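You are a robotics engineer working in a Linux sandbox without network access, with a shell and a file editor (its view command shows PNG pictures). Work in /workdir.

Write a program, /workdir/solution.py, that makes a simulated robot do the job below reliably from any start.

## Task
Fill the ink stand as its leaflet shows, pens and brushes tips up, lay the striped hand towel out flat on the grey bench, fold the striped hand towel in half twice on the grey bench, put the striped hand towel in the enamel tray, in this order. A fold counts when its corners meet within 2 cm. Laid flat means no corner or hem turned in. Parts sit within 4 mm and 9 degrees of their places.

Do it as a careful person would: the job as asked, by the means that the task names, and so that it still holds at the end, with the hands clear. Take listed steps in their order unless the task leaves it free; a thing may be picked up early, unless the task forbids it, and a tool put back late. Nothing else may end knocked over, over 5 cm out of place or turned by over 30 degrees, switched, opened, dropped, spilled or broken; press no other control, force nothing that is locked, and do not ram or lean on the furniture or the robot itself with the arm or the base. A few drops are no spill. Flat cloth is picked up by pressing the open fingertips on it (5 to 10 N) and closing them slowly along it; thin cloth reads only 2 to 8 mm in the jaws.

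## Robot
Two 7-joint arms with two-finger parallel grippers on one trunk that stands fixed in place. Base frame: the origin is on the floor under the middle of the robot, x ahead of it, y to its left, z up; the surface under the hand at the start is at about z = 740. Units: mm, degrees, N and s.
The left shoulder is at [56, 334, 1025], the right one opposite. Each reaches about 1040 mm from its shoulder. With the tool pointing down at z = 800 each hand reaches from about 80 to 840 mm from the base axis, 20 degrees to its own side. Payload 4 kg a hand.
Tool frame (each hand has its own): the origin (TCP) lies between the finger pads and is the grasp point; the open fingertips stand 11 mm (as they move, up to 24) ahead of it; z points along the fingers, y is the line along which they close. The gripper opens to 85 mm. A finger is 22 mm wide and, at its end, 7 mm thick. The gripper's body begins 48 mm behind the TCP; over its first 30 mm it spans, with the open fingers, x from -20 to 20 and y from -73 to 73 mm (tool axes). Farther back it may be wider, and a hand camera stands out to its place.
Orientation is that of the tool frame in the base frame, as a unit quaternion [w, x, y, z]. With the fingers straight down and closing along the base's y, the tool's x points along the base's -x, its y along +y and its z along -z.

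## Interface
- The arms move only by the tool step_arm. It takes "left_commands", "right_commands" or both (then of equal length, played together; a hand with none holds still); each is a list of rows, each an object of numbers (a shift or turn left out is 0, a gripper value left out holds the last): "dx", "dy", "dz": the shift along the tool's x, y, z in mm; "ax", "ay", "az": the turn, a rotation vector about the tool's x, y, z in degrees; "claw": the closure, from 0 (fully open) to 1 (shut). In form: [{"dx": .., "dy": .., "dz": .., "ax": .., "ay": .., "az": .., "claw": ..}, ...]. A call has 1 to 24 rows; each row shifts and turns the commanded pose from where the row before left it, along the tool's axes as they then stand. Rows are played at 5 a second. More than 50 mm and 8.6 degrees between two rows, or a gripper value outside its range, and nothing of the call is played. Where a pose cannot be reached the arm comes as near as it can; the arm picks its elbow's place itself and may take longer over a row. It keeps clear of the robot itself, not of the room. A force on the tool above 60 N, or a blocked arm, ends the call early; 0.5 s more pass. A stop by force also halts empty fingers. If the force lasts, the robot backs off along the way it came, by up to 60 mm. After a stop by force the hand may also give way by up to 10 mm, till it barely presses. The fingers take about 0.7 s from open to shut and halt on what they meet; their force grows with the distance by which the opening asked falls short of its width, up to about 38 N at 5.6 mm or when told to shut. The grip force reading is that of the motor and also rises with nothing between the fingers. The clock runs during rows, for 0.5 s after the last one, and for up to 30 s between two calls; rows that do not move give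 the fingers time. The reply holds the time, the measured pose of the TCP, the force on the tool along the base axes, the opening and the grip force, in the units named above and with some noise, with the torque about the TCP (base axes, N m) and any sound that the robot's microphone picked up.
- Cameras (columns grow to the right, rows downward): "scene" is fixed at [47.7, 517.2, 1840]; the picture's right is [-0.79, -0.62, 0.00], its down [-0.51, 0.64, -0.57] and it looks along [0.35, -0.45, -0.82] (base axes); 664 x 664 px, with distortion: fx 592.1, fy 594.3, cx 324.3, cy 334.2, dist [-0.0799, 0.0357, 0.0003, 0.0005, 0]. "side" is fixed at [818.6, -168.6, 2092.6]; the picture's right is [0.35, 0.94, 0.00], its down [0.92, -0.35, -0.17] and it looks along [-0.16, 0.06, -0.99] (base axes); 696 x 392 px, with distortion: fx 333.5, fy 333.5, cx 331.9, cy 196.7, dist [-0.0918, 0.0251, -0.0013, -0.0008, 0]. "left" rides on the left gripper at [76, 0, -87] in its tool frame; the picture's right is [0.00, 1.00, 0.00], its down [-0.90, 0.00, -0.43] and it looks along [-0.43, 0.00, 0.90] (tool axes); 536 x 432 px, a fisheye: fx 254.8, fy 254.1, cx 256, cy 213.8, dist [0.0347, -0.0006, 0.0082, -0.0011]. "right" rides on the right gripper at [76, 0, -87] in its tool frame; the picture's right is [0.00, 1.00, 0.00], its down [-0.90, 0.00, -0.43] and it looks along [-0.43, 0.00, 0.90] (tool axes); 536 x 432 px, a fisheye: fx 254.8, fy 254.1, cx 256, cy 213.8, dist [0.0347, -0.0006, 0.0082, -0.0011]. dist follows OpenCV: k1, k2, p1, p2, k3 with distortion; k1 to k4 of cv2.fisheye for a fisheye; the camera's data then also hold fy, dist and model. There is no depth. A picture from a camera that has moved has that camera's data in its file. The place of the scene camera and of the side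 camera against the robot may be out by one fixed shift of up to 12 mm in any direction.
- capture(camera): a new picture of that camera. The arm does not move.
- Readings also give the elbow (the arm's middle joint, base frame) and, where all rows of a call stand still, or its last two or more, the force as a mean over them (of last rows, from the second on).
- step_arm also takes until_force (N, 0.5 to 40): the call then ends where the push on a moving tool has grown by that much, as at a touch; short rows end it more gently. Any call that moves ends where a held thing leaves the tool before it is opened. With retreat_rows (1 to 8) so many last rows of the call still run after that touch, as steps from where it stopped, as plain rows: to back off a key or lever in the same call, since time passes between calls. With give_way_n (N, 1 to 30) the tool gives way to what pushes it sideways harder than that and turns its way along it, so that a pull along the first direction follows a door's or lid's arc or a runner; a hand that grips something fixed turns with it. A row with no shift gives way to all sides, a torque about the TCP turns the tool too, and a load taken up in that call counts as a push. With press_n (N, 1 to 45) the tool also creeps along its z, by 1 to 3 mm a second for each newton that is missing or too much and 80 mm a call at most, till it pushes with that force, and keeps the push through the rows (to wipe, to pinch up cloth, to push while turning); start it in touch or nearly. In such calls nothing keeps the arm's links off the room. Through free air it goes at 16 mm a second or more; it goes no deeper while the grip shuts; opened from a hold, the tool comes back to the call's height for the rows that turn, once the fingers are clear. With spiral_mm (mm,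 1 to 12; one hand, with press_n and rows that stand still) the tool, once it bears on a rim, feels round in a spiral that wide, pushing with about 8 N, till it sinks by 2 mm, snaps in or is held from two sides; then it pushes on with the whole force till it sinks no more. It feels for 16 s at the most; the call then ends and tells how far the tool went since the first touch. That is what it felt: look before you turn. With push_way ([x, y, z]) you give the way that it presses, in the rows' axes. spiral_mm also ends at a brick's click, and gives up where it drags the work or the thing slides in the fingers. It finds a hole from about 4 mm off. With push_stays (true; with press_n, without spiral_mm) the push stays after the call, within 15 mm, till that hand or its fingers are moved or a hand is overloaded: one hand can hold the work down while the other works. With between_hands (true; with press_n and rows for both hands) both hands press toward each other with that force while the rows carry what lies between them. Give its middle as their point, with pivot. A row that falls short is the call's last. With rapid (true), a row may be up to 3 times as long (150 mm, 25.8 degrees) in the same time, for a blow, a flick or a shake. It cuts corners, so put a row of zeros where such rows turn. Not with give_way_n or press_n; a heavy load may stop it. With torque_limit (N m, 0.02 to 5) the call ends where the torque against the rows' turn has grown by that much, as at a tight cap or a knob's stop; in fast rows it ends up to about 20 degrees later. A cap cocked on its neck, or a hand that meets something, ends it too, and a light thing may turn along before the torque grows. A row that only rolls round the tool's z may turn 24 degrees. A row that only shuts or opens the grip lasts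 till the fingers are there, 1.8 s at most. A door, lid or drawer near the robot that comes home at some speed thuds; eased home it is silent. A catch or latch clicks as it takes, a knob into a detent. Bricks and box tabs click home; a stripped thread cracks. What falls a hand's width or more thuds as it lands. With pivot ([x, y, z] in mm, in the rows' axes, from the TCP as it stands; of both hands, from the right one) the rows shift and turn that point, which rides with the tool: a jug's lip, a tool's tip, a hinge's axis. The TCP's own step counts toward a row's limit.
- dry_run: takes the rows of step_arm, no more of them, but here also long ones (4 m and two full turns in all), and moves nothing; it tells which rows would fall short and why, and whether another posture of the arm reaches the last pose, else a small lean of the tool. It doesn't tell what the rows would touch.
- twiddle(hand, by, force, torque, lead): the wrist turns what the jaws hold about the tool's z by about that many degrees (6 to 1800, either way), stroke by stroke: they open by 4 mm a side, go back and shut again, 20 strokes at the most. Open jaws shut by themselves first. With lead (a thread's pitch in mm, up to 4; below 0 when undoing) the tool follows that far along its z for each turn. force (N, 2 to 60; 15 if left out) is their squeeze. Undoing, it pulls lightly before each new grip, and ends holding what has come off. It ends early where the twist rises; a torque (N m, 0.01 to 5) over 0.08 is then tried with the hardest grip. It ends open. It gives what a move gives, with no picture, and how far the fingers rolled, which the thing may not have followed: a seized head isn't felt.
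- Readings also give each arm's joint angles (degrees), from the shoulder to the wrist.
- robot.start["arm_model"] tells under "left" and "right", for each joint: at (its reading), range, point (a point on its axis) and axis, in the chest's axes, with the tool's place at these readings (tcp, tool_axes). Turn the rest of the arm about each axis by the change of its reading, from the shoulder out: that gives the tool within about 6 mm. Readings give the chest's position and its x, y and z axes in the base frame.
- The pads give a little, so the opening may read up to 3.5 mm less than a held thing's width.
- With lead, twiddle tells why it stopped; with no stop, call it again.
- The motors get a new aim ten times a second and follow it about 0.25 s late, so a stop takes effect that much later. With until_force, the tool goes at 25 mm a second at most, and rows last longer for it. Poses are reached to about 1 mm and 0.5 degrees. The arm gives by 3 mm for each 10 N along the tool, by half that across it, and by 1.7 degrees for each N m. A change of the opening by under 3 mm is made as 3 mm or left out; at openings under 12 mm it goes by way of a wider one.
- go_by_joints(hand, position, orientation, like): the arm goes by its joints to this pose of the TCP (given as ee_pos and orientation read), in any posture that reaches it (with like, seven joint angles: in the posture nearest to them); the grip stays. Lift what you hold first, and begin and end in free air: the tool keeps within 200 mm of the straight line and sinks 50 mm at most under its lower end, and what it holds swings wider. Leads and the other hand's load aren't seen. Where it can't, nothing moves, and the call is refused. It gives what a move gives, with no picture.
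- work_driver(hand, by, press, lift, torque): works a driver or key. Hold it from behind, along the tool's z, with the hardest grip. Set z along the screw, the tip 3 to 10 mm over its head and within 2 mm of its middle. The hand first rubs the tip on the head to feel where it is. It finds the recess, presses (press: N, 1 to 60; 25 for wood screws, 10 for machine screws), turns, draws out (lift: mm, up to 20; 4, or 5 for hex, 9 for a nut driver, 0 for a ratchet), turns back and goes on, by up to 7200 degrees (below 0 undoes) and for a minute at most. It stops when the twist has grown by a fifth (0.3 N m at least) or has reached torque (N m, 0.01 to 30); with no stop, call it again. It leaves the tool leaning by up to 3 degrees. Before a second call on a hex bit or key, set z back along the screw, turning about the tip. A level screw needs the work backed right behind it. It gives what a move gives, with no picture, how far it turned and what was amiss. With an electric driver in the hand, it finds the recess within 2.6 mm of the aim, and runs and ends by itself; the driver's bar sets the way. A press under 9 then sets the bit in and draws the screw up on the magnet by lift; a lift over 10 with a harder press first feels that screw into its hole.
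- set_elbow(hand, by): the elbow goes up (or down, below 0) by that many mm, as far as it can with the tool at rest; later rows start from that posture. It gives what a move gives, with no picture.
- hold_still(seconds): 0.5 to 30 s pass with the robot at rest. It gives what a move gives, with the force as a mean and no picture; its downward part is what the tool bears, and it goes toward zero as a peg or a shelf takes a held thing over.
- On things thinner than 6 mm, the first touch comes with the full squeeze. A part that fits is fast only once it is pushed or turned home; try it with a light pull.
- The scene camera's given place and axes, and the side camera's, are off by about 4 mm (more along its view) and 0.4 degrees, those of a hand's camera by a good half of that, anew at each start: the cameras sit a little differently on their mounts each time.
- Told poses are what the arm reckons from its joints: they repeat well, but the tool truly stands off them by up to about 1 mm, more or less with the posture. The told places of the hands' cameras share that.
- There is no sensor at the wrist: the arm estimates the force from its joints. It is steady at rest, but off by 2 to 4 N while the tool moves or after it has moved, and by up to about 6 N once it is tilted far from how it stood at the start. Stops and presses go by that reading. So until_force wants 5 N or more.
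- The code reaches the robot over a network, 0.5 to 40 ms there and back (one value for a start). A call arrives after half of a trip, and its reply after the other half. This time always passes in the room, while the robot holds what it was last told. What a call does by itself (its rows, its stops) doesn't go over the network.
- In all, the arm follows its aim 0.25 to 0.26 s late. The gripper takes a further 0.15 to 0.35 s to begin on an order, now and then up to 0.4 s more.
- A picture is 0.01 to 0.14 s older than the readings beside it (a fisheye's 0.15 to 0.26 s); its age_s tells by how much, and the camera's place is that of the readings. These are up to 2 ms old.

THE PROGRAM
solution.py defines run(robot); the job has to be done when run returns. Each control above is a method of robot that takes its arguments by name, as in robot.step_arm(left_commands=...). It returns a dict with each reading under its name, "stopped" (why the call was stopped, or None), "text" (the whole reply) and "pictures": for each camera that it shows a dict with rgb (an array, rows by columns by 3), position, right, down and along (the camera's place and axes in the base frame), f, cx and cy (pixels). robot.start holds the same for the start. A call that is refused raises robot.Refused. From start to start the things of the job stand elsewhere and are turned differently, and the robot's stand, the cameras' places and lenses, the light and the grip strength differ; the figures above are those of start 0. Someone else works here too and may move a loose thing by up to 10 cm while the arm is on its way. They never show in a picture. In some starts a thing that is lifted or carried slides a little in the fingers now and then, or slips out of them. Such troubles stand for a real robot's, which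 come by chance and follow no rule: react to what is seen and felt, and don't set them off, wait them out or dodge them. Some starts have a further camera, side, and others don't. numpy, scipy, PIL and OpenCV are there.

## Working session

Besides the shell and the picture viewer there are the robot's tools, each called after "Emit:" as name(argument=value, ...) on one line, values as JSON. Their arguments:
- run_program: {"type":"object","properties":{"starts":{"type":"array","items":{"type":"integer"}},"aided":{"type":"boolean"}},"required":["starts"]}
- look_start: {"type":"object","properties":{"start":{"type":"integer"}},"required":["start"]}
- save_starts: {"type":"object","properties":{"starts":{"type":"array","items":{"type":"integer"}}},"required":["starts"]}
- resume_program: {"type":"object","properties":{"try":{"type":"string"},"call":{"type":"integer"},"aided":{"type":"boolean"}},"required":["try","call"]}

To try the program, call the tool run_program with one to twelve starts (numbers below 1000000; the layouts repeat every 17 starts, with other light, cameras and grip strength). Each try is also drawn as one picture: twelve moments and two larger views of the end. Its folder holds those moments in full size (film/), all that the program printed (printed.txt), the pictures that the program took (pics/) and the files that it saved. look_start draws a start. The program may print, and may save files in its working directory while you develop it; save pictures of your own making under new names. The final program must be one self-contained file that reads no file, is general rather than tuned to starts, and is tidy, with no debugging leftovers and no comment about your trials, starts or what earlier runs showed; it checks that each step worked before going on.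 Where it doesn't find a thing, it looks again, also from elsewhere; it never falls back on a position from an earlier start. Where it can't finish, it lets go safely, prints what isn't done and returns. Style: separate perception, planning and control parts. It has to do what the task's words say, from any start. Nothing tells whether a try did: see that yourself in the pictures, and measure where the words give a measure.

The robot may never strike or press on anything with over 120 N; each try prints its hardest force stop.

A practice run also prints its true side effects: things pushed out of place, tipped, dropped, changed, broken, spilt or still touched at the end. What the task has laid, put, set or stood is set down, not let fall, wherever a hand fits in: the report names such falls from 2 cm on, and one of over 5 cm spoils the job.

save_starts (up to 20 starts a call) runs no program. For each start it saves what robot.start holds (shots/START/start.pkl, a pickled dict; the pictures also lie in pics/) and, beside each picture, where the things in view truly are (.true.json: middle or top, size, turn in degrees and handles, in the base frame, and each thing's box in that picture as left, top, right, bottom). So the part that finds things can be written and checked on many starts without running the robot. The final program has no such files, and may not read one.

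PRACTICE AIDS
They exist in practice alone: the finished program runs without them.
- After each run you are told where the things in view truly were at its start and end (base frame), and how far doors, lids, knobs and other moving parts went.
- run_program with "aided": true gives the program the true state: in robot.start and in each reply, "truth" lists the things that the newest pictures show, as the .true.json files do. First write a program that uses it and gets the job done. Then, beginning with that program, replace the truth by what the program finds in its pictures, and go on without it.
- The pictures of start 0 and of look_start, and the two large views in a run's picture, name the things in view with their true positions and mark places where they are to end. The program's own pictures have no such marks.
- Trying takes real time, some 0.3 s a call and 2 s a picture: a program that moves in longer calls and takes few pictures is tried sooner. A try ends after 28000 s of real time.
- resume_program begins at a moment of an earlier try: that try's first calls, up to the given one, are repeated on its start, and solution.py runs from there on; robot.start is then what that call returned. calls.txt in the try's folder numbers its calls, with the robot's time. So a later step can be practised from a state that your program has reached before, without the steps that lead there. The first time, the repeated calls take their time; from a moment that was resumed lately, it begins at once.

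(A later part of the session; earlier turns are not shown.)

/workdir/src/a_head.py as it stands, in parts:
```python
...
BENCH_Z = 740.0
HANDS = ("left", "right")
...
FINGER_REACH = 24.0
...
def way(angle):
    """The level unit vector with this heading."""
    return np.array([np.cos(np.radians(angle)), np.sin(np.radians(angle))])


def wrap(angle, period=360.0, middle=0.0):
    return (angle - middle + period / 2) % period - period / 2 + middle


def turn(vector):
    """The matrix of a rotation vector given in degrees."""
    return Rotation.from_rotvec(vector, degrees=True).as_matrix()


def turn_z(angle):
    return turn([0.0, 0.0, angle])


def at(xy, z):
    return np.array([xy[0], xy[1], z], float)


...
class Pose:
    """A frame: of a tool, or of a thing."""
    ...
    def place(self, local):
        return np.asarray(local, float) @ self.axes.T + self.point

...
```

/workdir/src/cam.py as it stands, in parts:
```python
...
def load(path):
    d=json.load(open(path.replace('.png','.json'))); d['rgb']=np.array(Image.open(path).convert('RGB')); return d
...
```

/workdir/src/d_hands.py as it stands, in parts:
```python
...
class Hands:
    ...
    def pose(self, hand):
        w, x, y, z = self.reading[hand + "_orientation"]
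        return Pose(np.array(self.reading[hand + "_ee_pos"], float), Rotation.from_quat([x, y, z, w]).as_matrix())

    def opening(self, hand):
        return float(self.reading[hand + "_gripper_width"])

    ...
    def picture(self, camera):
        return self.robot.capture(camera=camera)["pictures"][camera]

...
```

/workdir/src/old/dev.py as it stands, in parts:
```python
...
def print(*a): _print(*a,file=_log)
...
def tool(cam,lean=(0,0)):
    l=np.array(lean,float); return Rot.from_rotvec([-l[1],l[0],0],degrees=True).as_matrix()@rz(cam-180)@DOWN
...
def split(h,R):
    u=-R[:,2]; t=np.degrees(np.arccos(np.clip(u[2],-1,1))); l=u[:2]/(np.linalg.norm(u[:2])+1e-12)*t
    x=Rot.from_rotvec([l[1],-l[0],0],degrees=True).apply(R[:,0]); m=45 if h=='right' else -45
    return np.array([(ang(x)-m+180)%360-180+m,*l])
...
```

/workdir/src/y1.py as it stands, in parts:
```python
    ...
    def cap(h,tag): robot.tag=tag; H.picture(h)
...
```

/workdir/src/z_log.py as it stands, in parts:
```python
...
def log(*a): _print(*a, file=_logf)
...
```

View /workdir/v/a.png

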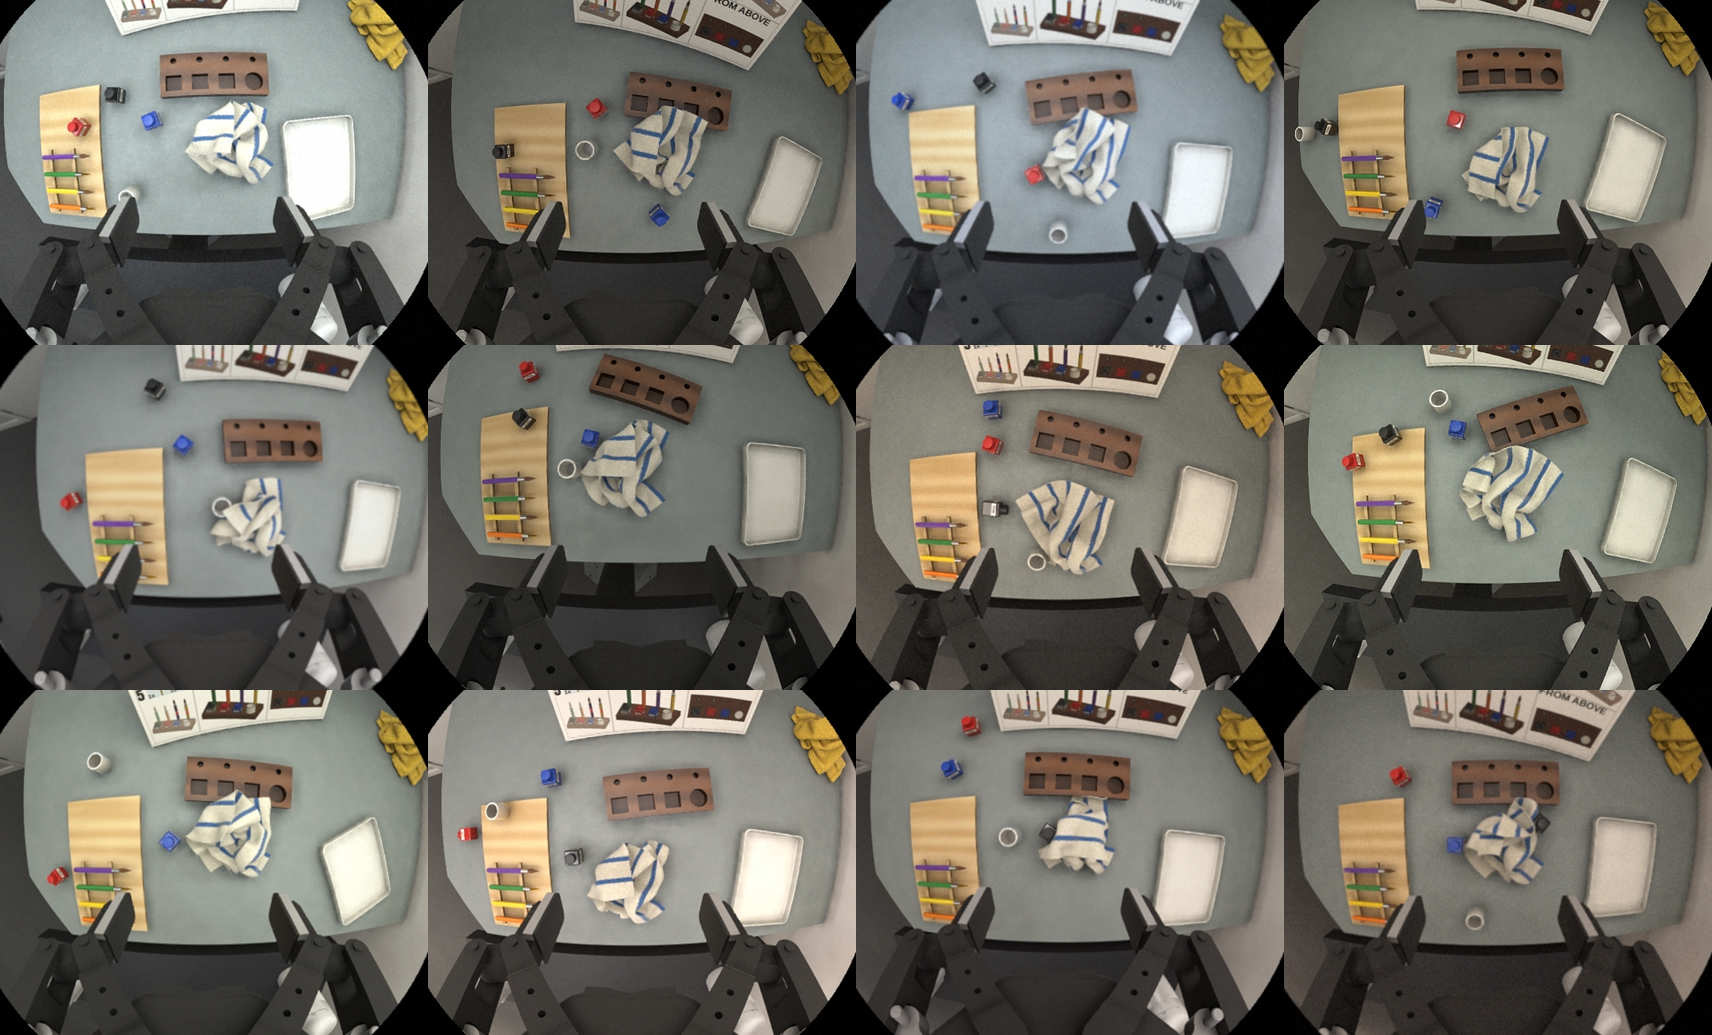

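```bash
cd /workdir && cat > src/b1_view.py <<'EOF'
# --------------------------------------------------------------------------------------
# Perception: pictures
# --------------------------------------------------------------------------------------

def box_points(low, high, steps=2):
    axes = [np.linspace(a, b, steps) for a, b in zip(low, high)]
    return np.stack(np.meshgrid(*axes), -1).reshape(-1, 3)


def gripper_parts(opening):
    """Convex pieces that cover the gripper, in its tool frame."""
    half, tip = opening / 2, FINGER_REACH + 2.0 - 13.0 * (opening / 85.0) ** 3
    parts = [box_points((-38, -46, -80), (38, 46, -56), 5), box_points((-22, -46, -60), (22, 46, -46), 5)]
    for sign in (1, -1):
        pad = box_points((-13, half - 2, tip - 42), (13, half + 11, tip), 3)
        knuckle = box_points((-20, half, tip - 56), (20, half + 30, tip - 36), 3)
        root = box_points((-21, 8, -72), (21, 50 + half * 0.6, -52), 3)
        parts += [piece * [1, sign, 1] for piece in (pad, np.vstack([knuckle, root]))]
    return parts


def disc(radius):
    size = 2 * int(round(radius)) + 1
    return cv2.getStructuringElement(cv2.MORPH_ELLIPSE, (size, size))


def grown(mask, radius):
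    return cv2.dilate(mask.astype(np.uint8), disc(radius)) > 0


def shrunk(mask, radius):
    return cv2.erode(mask.astype(np.uint8), disc(radius)) > 0


def closed(mask, radius):
    return shrunk(grown(mask, radius), radius)


def opened(mask, radius):
    return grown(shrunk(mask, radius), radius)


def blobs(mask, least=1):
    """The connected pieces of a mask with at least so many pixels, largest first."""
    count, labels, stats, _ = cv2.connectedComponentsWithStats(mask.astype(np.uint8))
    areas = stats[:, cv2.CC_STAT_AREA]
    return [labels == i for i in sorted(range(1, count), key=lambda i: -areas[i]) if areas[i] >= least]


def hull_of(mask):
    filled = np.zeros(mask.shape, np.uint8)
    if mask.any():
        cv2.fillConvexPoly(filled, cv2.convexHull(cv2.findNonZero(mask.astype(np.uint8))), 1)
    return filled > 0


class View:
    """A hand camera's picture, with its colours taken relative to the bench.

    `tones` holds for each pixel the log brightness, log red/green and log blue/green, all
    zero on the bench, so they do not depend on the light or on the camera's colour cast.
    """

    def __init__(self, picture, tool, opening, mount_error=None, bench_tone=None):
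        self.tool = tool
        self.focal = np.array([picture["f"], picture["fy"]], float)
        self.centre = np.array([picture["cx"], picture["cy"]], float)
        self.dist = np.array(picture["dist"], float)
        axes = np.array([picture["right"], picture["down"], picture["along"]], float).T
        self.told = Pose(np.array(picture["position"], float), axes)
        self.camera = self.corrected(np.zeros(6) if mount_error is None else mount_error)
        self.rgb = np.asarray(picture["rgb"])
        self.valid = self._unobstructed(opening)
        self.tones, self.bench_tone = self._relative_tones(bench_tone)

    def corrected(self, mount_error):
        """The camera's frame, given the shift and turn of its mount (camera axes)."""
        return Pose(self.told.place(mount_error[:3]), self.told.axes @ turn(mount_error[3:]))

    def project(self, points, camera=None):
        local = (camera or self.camera).local(points)
        radius = np.hypot(local[..., 0], local[..., 1]) + 1e-9
        angle = np.arctan2(radius, local[..., 2])
        bent = angle * np.polyval([*self.dist[::-1], 1.0], angle * angle)
        return local[..., :2] * (bent / radius)[..., None] * self.focal + self.centre

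    def rays(self, pixels):
        plane = (np.asarray(pixels, float) - self.centre) / self.focal
        bent = np.linalg.norm(plane, axis=-1) + 1e-9
        angle = bent.copy()
        for _ in range(4):
            angle = bent / np.polyval([*self.dist[::-1], 1.0], angle * angle)
        local = np.concatenate([plane * (np.sin(angle) / bent)[..., None], np.cos(angle)[..., None]], -1)
        return local @ self.camera.axes.T

    def on_level(self, pixels, z):
        """Where the rays of these pixels meet the level z."""
        rays = self.rays(pixels)
        return self.camera.point + rays * ((z - self.camera.point[2]) / np.minimum(rays[..., 2], -1e-3))[..., None]

    @staticmethod
    def sample(image, pixels):
        pixels = np.asarray(pixels, np.float32)
        grid = pixels if pixels.ndim == 3 else pixels.reshape(1, -1, 2)
        values = cv2.remap(image, grid[..., 0], grid[..., 1], cv2.INTER_LINEAR)
        return values.reshape(pixels.shape[:-1] + image.shape[2:])

    def sees(self, pixels):
        return self.sample(self.valid.astype(np.uint8) * 255, pixels) > 250

    def _unobstructed(self, opening):
        rows, columns = np.indices(self.rgb.shape[:2])
        inside = np.hypot((columns - self.centre[0]) / self.focal[0], (rows - self.centre[1]) / self.focal[1]) < 1.03
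        mask = inside.astype(np.uint8)
        for part in gripper_parts(opening):
            cv2.fillConvexPoly(mask, cv2.convexHull(np.int32(self.project(self.tool.place(part)))), 0)
        return shrunk(mask, 3)

    def _relative_tones(self, bench_tone):
        logs = np.log(cv2.GaussianBlur(self.rgb.astype(np.float32), (0, 0), 0.7) + 6.0)
        tones = np.stack([logs.mean(-1), logs[..., 0] - logs[..., 1], logs[..., 2] - logs[..., 1]], -1)
        pixels = np.stack(np.meshgrid(np.arange(0, logs.shape[1], 5), np.arange(0, logs.shape[0], 5)), -1).reshape(-1, 2)
        ground = self.on_level(pixels, BENCH_Z)
        pixels = pixels[self.valid[pixels[:, 1], pixels[:, 0]] & (ground[:, 0] > 230) & (ground[:, 0] < 900)
                        & (np.abs(ground[:, 1] + 100) < 600)]
        samples = cv2.blur(tones, (5, 5))[pixels[:, 1], pixels[:, 0]]
        if bench_tone is None:
            seeds = samples[::max(1, len(samples) // 200)]
            votes = (np.abs(samples[None] - seeds[:, None]) < [0.15, 0.03, 0.03]).all(-1).sum(1)
            bench_tone = seeds[votes.argmax()]
        bench = (np.abs(samples - bench_tone) < [0.45, 0.05, 0.05]).all(-1)
        if bench.sum() < 150:
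            return (tones - bench_tone).astype(np.float32), bench_tone

        def terms(u, v):
            u, v = (u - self.centre[0]) / self.focal[0], (v - self.centre[1]) / self.focal[1]
            return np.stack([np.ones_like(u), u, v, u * u, u * v, v * v], -1)

        design, bright = terms(pixels[:, 0], pixels[:, 1]), samples[:, 0]
        shading = np.array([np.median(bright[bench]), 0, 0, 0, 0, 0])
        for width in (0.25, 0.12, 0.08):
            use = bench & (np.abs(bright - design @ shading) < width)
            shading = np.linalg.solve(design[use].T @ design[use] + np.diag([1e-6] + [2.0] * 5), design[use].T @ bright[use])
        bench_tone = np.median(samples[use], 0)
        rows, columns = np.indices(logs.shape[:2])
        tones[..., 0] -= terms(columns, rows) @ shading
        tones[..., 1:] -= bench_tone[1:]
        return tones.astype(np.float32), bench_tone


class Plan:
    """Views redrawn as seen from above at one level; each cell comes from the nearest camera."""

    def __init__(self, views, low, high, z, cell):
        self.low, self.cell, self.z = np.array(low, float), cell, z
        rows, columns = np.indices(np.ceil((np.array(high) - self.low) / cell).astype(int))
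        self.xy = np.stack([rows, columns], -1) * cell + self.low
        points = np.concatenate([self.xy, np.full(rows.shape + (1,), z)], -1)
        self.tones = np.zeros(rows.shape + (3,), np.float32)
        self.slant = np.full(rows.shape, np.inf)
        for view in views:
            pixels = view.project(points)
            slant = np.linalg.norm(self.xy - view.camera.point[:2], axis=-1) / (view.camera.point[2] - z)
            better = view.sees(pixels) & (slant < self.slant)
            self.tones[better] = view.sample(view.tones, pixels)[better]
            self.slant[better] = slant[better]
        self.seen = np.isfinite(self.slant)

    @classmethod
    def around(cls, views, middle, reach, z, cell):
        middle = np.asarray(middle, float)[:2]
        return cls(views, middle - reach, middle + reach, z, cell)

    def cells(self, xy):
        """Points as (column, row), the order that OpenCV uses."""
        return ((np.asarray(xy, float)[..., :2] - self.low) / self.cell)[..., ::-1]

    def points(self, cells):
        return np.asarray(cells, float)[..., ::-1] * self.cell + self.low

    def values(self, image, xy):
        return View.sample(image.astype(np.float32), self.cells(xy))

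    def area(self, mask):
        return float(mask.sum()) * self.cell ** 2

    def inside(self, outline):
        mask = np.zeros(self.seen.shape, np.uint8)
        cv2.fillPoly(mask, [np.int32(np.round(self.cells(outline)))], 1)
        return mask > 0

    def near(self, point, radius):
        return np.linalg.norm(self.xy - np.asarray(point, float)[:2], axis=-1) < radius

    def rectangle(self, mask):
        """Middle, heading of the long side, length and width of the least rectangle around a mask."""
        middle, (first, second), angle = cv2.minAreaRect(self.xy[mask].astype(np.float32))
        if first < second:
            first, second, angle = second, first, angle + 90.0
        return np.array(middle), wrap(angle, 180.0), first + self.cell, second + self.cell


EOF
cat > tl.py <<'EOF'
import glob,pickle,json,os,sys,re
from PIL import Image
for _f in ['a_head']+sorted(os.path.basename(f)[:-3] for f in glob.glob('/workdir/src/[bc][0-9]*.py')): exec(compile(open('/workdir/src/%s.py'%_f).read(),_f,'exec'))
np.set_printoptions(precision=2,suppress=True,linewidth=220)
def caps(run,start):
    d='/workdir/runs/%03d_start%d/'%(run,start)
    P=sorted(f for f in glob.glob(d+'pics/*.png') if '/000_' not in f); C=sorted(glob.glob(d+'cap*.pkl'),key=lambda f:int(re.findall(r'cap(\d+)',f)[0]))
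    P=sorted(P,key=lambda f:int(os.path.basename(f).split('_')[0]))[-len(C):] if C else []
    out=[]
    for p,c in zip(P,C):
        r=pickle.load(open(c,'rb')); r['file']=p; r['hand']=p.split('_')[-1][:-4]; r['n']=int(re.findall(r'cap(\d+)',c)[0]); r['T']={t['name']:t for t in r['truth'] or []}; out.append(r)
    return out
def mkview(r,bench=None,mount=None):
    pic=json.load(open(r['file'].replace('.png','.json'))); pic['rgb']=np.array(Image.open(r['file']).convert('RGB')); h=r['hand']
    w,x,y,z=r[h+'_orientation']
    v=View(pic,Pose(np.array(r[h+'_ee_pos']),Rotation.from_quat([x,y,z,w]).as_matrix()),r[h+'_gripper_width'],r.get('mount') if mount is None else mount,r.get('bench') if bench is None else bench); v.rec=r; return v
def views(run,start,want=None):
    B={}; out=[]
    for r in caps(run,start):
        if r['hand'] not in HANDS: continue
        if want and r['hand'] in B and not want(r): continue
        v=mkview(r,B.get(r['hand'])); B.setdefault(r['hand'],v.bench_tone)
        if not want or want(r): out.append(v)
    return out
def tone_rgb(t):
    g=t[...,0]-(t[...,1]+t[...,2])/3; return np.uint8(np.clip(np.exp(np.stack([g+t[...,1],g,g+t[...,2]],-1))*125,0,255))
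def show(ims,out='/workdir/v/a.png',cols=4,flip=False):
    ims=[i[::-1,::-1] if flip else i for i in ims]
    h=max(i.shape[0] for i in ims); w=max(i.shape[1] for i in ims); W=np.zeros((h*((len(ims)+cols-1)//cols),w*cols,3),np.uint8)
    for k,i in enumerate(ims): W[k//cols*h:k//cols*h+i.shape[0],k%cols*w:k%cols*w+i.shape[1]]=i
    Image.fromarray(W).save(out)
S13=[0,1,2,3,4,7,8,10,12,13,14,16]
EOF
cat > t1.py <<'EOF'
from tl import *
import collections
D=collections.defaultdict(list); ims=[]
for s in S13:
    for k,v in enumerate(views(13,s)):
        if s in(1,7) and k in (2,8): im=tone_rgb(v.tones); im[~v.valid]=im[~v.valid]//2+np.uint8([100,0,100]); ims.append(im)
        for n,t in v.rec['T'].items():
            if 'centre' not in t or 'yaw' not in t: continue
            c=np.array(t['centre']); F=Pose(c,turn_z(t['yaw']))
            if 'bottle' in n and t['tilt']==0: P=[c+[0,0,27]]+[F.place([a,b,10]) for a in(-11,11) for b in (-11,11)]
            elif n=='rinsing pot': P=[c+at(way(a)*17.5,26) for a in range(0,360,60)]
            elif 'pen board'==n: P=[F.place([a,b,0]) for a in (-70,70) for b in (100,140)]
            elif 'pen' in n or 'brush' in n: P=[c+[0,y,4] for y in(-15,10,40,65)]
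            elif n=='ink stand': P=[F.place([a,b,13]) for a in(-55,0,55) for b in(-10,30)]
            elif n=='enamel tray': P=[F.place([a,b,-8]) for a in(-55,0,55) for b in(-60,60)]
            else: continue
            P=np.array(P)
            if np.linalg.norm(P[0]-v.camera.point)>(330 if n not in('enamel tray',) else 600): continue
            px=v.project(P); D[n]+=list(v.sample(v.tones,px)[v.sees(px)])
for n,a in D.items():
    a=np.array(a); print('%-18s'%n,len(a),*[np.percentile(a[:,i],[2,15,50,85,98]) for i in range(3)])
show(ims,cols=4)
EOF
python3 t1.py
```

```text
enamel tray        231 [0.29 0.38 0.44 0.52 0.55] [0.03 0.04 0.06 0.07 0.08] [-0.04 -0.03 -0.02 -0.    0.02]
ink stand          455 [-0.72 -0.6  -0.45 -0.3  -0.21] [0.2  0.24 0.29 0.35 0.38] [-0.26 -0.22 -0.15 -0.09 -0.06]
black ink bottle   246 [-1.57 -1.12 -0.76 -0.36  0.38] [-0.    0.03  0.05  0.08  0.14] [-0.11 -0.02  0.02  0.04  0.08]
blue ink bottle    319 [-0.88 -0.57 -0.36 -0.17  0.3 ] [-0.45 -0.32 -0.2  -0.07 -0.  ] [0.1  0.38 0.63 0.73 0.83]
red ink bottle     255 [-0.96 -0.65 -0.41 -0.18  0.33] [0.12 0.61 0.99 1.22 1.46] [-0.15 -0.06 -0.02  0.01  0.05]
rinsing pot        391 [-0.59 -0.14  0.19  0.41  0.53] [-0.    0.02  0.06  0.07  0.11] [-0.13 -0.06 -0.02 -0.    0.01]
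green dip pen      158 [-0.6  -0.52 -0.44 -0.26  0.  ] [-0.69 -0.63 -0.5  -0.3   0.02] [-0.67 -0.62 -0.57 -0.46 -0.31]
purple ink brush   183 [-0.45 -0.32 -0.24 -0.14  0.02] [0.23 0.34 0.43 0.47 0.51] [-0.13  0.49  0.69  0.76  0.81]
yellow ink brush   134 [-0.22 -0.16 -0.04  0.1   0.39] [0.05 0.15 0.2  0.22 0.23] [-1.49 -1.41 -1.16 -0.81 -0.58]
orange dip pen     120 [-0.45 -0.33 -0.19  0.07  0.32] [0.22 0.43 0.6  0.66 0.69] [-1.08 -1.04 -0.74 -0.43 -0.24]
pen board          175 [-0.57  0.12  0.21  0.29  0.35] [0.06 0.15 0.19 0.21 0.62] [-0.33 -0.3  -0.27 -0.24 -0.08]
```

View /workdir/v/a.png

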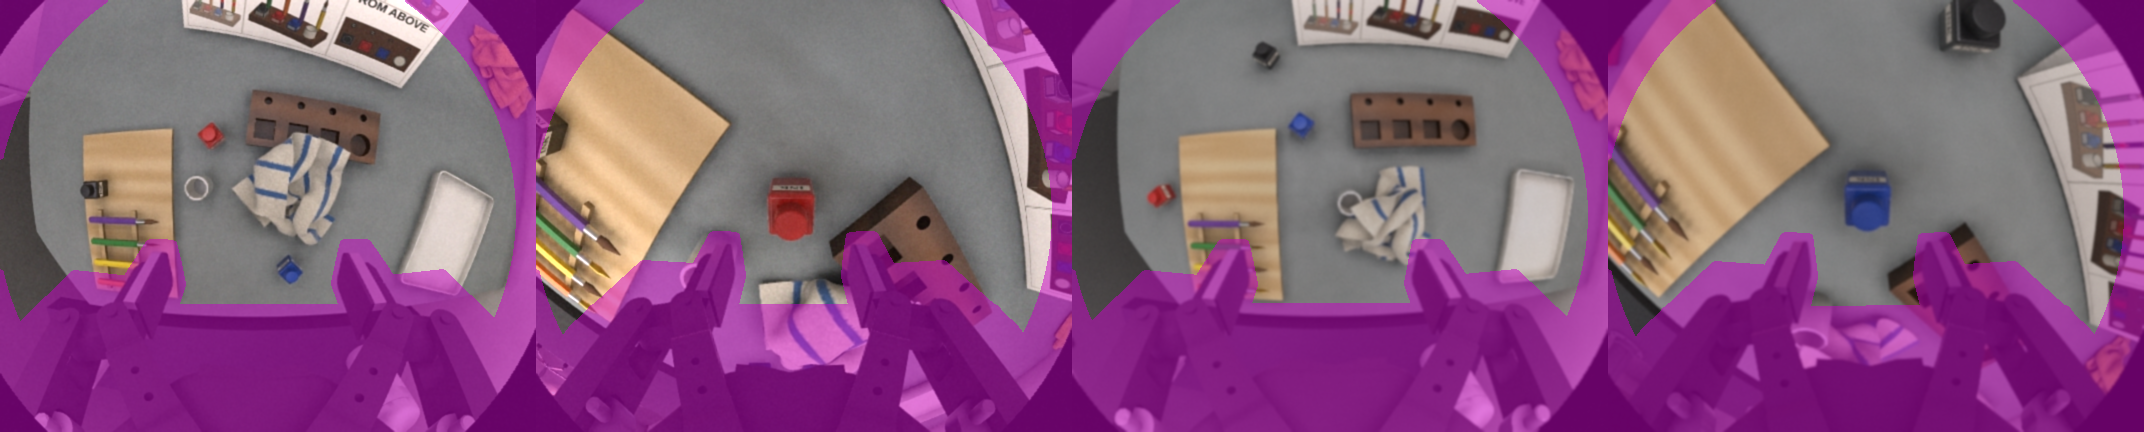

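```bash
cd /workdir && python3 - <<'EOF'
import re
s=open('src/b1_view.py').read()
s=s.replace("parts = [box_points((-38, -46, -80), (38, 46, -56), 5), box_points((-22, -46, -60), (22, 46, -46), 5)]","parts = [box_points((-30, -32, -80), (30, 32, -60), 5), box_points((-20, -20, -60), (20, 20, -48), 5)]")
s=s.replace("knuckle = box_points((-20, half, tip - 56), (20, half + 30, tip - 36), 3)","knuckle = box_points((-15, half, tip - 56), (15, half + 30, tip - 36), 3)")
s=s.replace("root = box_points((-21, 8, -72), (21, 50 + half * 0.6, -52), 3)","root = box_points((-20, 8, -72), (20, 48 + half * 0.6, -56), 3)")
s=s.replace("< 1.03","< 1.1")
open('src/b1_view.py','w').write(s)
EOF
cat > t2.py <<'EOF'
from tl import *
def model(g):
    L,W,xr,xp,y0,y1,y2,y3,sq,rd,hole=g[:11]; P=[];N=[];K=[]
    def seg(a,b,n,k,kind):
        for t in np.linspace(0.1,0.9,k): P.append(np.array(a)*(1-t)+np.array(b)*t); N.append(n); K.append(kind)
    def rect(cx,cy,hx,hy,kx,ky,kind):
        for s in(1,-1): seg((cx+s*hx,cy-hy),(cx+s*hx,cy+hy),(s,0),ky,kind); seg((cx-hx,cy+s*hy),(cx+hx,cy+s*hy),(0,s),kx,kind)
    def circ(cx,cy,r,k,kind):
        for a in np.arange(k)*360/k: P.append(np.array([cx,cy])+r*way(a)); N.append(way(a)); K.append(kind)
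    rect(0,0,W/2,L/2,10,20,0)
    for y in(y0,y1,y2): rect(xr,y,sq/2,sq/2,5,5,1)
    circ(xr,y3,rd/2,20,1)
    for y,d in zip((y0,y1,y2,y3),g[11:15]): circ(xp,y+d,hole/2,12,2)
    return np.c_[P,np.zeros(len(P))],np.c_[N,np.zeros(len(P))],np.array(K)
def edges(v,cam,P,N,sign,reach):
    off=np.arange(-reach,reach+.01,0.25); Q=P[:,None]+off[None,:,None]*N[:,None]; px=v.project(Q,cam)
    val=v.sample(v.grey,px); g=ndimage.gaussian_filter1d(val,2.5,axis=1,order=1,mode='nearest')*sign[:,None]
    k=g.argmax(1); i=np.arange(len(P)); ok=(k>0)&(k<len(off)-1)&v.sees(px).all(1)&(g[i,k]>0.4)
    return px[i,k],ok,g[i,k]
g0=np.array([224,92,-18,30,84,29.5,-24.5,-80.3,33,39,13.3,0,0,0,0.]); G=[]
for s in (0,4,8,10,14,7,12,2):
    V=views(13,s,lambda r:r['tag']=='stand'); t=V[0].rec['T']['ink stand']
    for v in V: v.grey=v.rgb.astype(np.float32).mean(-1)
    x=np.r_[t['centre'][:2],t['yaw']+90,np.zeros(6),g0,0]
    def world(x):
        P,N,K=model(x[9:]); F=Pose(at(x,766),turn_z(x[2])); return F.place(P),N@F.axes.T,K
    for reach in(6,3,2,2):
        P,N,K=world(x); M=[]
        for v in V:
            cam=v.corrected(x[3:9]); facing=((cam.point-P)*N).sum(1); sign=np.where((K==0)&(facing>0),-1,1)
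            px,ok,st=edges(v,cam,P,N,sign,reach); n=v.project(P+N*.5,cam)-v.project(P-N*.5,cam); n/=(n*n).sum(1)[:,None]
            M.append((px,ok&(((K==0)&(facing<0))|((K==1)&(facing<0))|(K==2)),n))
        def res(x):
            P,N,K=world(x); r=[((v.project(P,v.corrected(x[3:9]))-px)*n).sum(1)[ok] for v,(px,ok,n) in zip(V,M)]
            return np.r_[np.concatenate(r),x[3:6]/3*.5,x[6:9]/.3*.5,(x[9]-224)*5,x[-1]]
        o=least_squares(res,x,loss='soft_l1',f_scale=.3); x=o.x
    print(s,'pose',x[:3]-np.r_[t['centre'][:2],t['yaw']+90],'mount',x[3:9],'mad %.2f'%np.median(abs(o.fun)),len(o.fun)); print('   ',x[9:-1]); G.append(x[9:-1])
print(np.median(G,0))
EOF
time python3 t2.py
```

```text
0 pose [0.16 1.1  1.27] mount [-1.5   1.47  0.8  -0.31  0.6  -1.08] mad 0.24 569
    [224.01  98.3  -14.91  32.94  83.91  30.03 -23.84 -79.86  33.06  38.71  12.96   0.07   0.11   0.02  -0.05]
4 pose [-0.69 -0.46  0.6 ] mount [ 0.59 -0.37 -3.24 -0.3  -0.1  -1.06] mad 0.24 559
    [223.96  96.68 -15.49  32.29  83.78  29.6  -24.11 -80.01  33.24  38.74  12.98   0.05   0.08  -0.06   0.09]
8 pose [-2.2   2.01 -0.72] mount [-0.34  2.01  3.97  0.06 -0.38 -0.04] mad 0.24 580
    [223.96  94.85 -16.64  31.19  83.7   29.54 -24.37 -80.1   32.92  38.53  12.96   0.03  -0.07  -0.05  -0.1 ]
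10 pose [-2.13 -0.3   1.37] mount [-3.33  0.13  0.26  0.26  0.76 -1.05] mad 0.25 561
    [223.98  94.08 -17.18  30.72  84.04  30.19 -23.78 -79.85  32.77  38.45  12.93   0.02  -0.07   0.05   0.07]
14 pose [-0.15  1.56  1.86] mount [ 1.21 -0.08  1.3   0.2   0.8  -2.11] mad 0.23 537
    [224.02  92.61 -17.83  30.    83.86  29.66 -24.07 -79.96  33.03  38.57  12.92   0.05   0.1   -0.05  -0.05]
7 pose [-2.4   1.36  0.39] mount [-0.1  -1.09 -4.55 -0.48  0.18 -0.56] mad 0.23 561
    [224.02  97.96 -14.83  33.01  83.79  29.58 -24.11 -79.99  32.85  38.3   12.44   0.03   0.19  -0.    -0.03]
12 pose [-2.26 -1.21  0.3 ] mount [-0.48  2.38  4.43  0.78 -0.18 -0.03] mad 0.25 564
    [224.69  94.18 -17.    30.99  84.09  30.02 -24.29 -80.47  32.91  38.72  13.08  -0.01  -0.2   -0.01  -0.09]
2 pose [ 0.63 -1.13 -0.06] mount [-1.42 -3.39 -1.64 -0.24 -0.14 -0.  ] mad 0.24 516
    [223.96  91.41 -18.36  29.54  83.84  29.84 -23.85 -80.07  32.99  38.14  12.58   0.11   0.1   -0.02   0.25]
[224.    94.52 -16.82  31.09  83.85  29.75 -24.09 -80.    32.95  38.55  12.94   0.04   0.09  -0.01  -0.04]
real	0m9.257s
user	0m16.379s
sys	0m0.184s
```

```bash
cd /workdir
cat > t1.py <<'EOF'
from tl import *
ims=[]
for s in (1,7,8,13):
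    V=views(13,s,lambda r:r['tag']=='survey'); P=Plan(V,(150,-850),(1000,560),760,2.); im=tone_rgb(P.tones); im[~P.seen]=(60,0,60); ims.append(im)
show(ims,cols=2,flip=True)
m=pickle.load(open('shots/0/start.pkl','rb')); a=m['arm_model']['right']; print({k:np.array(v) for k,v in a.items() if k in('range','point','tcp')}); print([k for k in m])
EOF
python3 t1.py
```

```text
{'range': array([[-175.,  175.],
       [-126.,  126.],
       [-175.,  175.],
       [   2.,  145.],
       [-175.,  175.],
       [-117.,  117.],
       [-175.,  175.]]), 'point': array([[  60. , -330. , -128.4],
       [  60.6, -335.3,    0. ],
       [ 138.9, -333.3,  195.3],
       [ 212.7, -320. ,  392. ],
       [ 365.6, -181.7,  361.1],
       [ 445.2, -113.8,  344.7],
       [ 445.4, -113.6,  177.3]]), 'tcp': array([ 445.7, -113.6,   35.2])}
['stopped', 'text', 't', 'left_ee_pos', 'left_orientation', 'left_wrist_force', 'left_wrist_torque', 'left_gripper_width', 'left_grasp_force', 'left_joint angles', 'left_elbow', 'right_ee_pos', 'right_orientation', 'right_wrist_force', 'right_wrist_torque', 'right_gripper_width', 'right_grasp_force', 'right_joint angles', 'right_elbow', 'chest position', 'chest axes', 'pictures', 'arm_model']
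```

View /workdir/v/a.png

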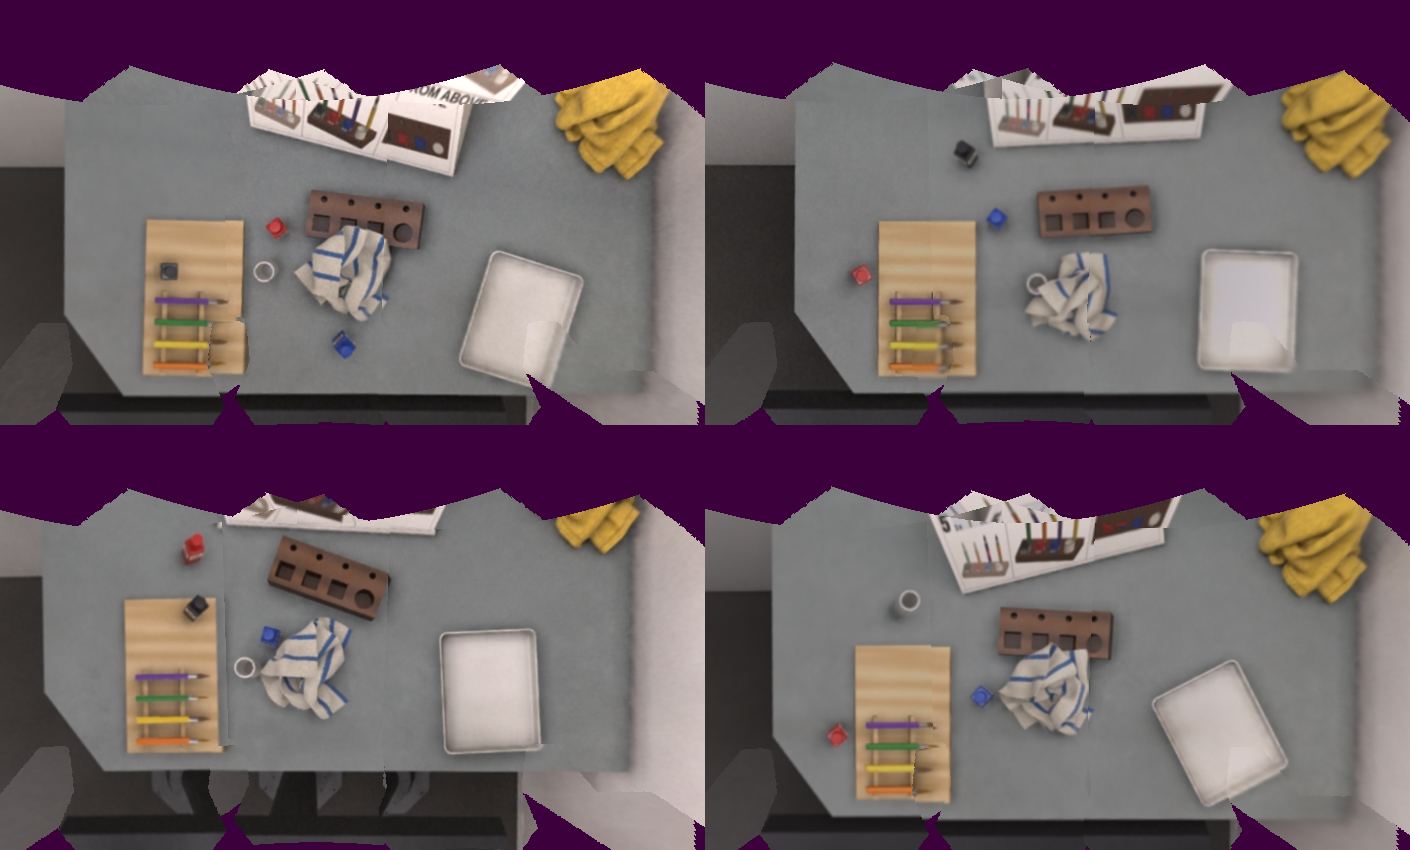

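```bash
cd /workdir && cat > t1.py <<'EOF'
from tl import *
ims=[]
for s in S13[:8]:
    v=views(13,s,lambda r:r['tag']=='pens')[0]; T=v.rec['T']
    print(s,[(T[n]['foot_top_z']) for n in T if n.endswith(('dip pen','brush'))])
    c=np.array(T['green dip pen']['centre']); P=Plan([v],c[:2]+[-105,-90],c[:2]+[65,90],764,.45); ims.append(tone_rgb(P.tones))
show(ims,cols=4,flip=True)
EOF
python3 t1.py
```

```text
0 [[755.0, 772.0], [755.0, 772.0], [755.0, 772.0], [755.0, 772.0]]
1 [[755.0, 772.0], [755.0, 772.0], [755.0, 772.0], [755.0, 772.0]]
2 [[755.0, 772.0], [755.0, 772.0], [755.0, 772.0], [755.0, 772.0]]
3 [[755.0, 772.0], [755.0, 772.0], [755.0, 772.0], [755.0, 772.0]]
4 [[755.0, 772.0], [755.0, 772.0], [755.0, 772.0], [755.0, 772.0]]
7 [[755.0, 772.0], [755.0, 772.0], [755.0, 772.0], [755.0, 772.0]]
8 [[755.0, 772.0], [755.0, 772.0], [755.0, 772.0], [755.0, 772.0]]
10 [[755.0, 772.0], [755.0, 772.0], [755.0, 772.0], [755.0, 772.0]]
```

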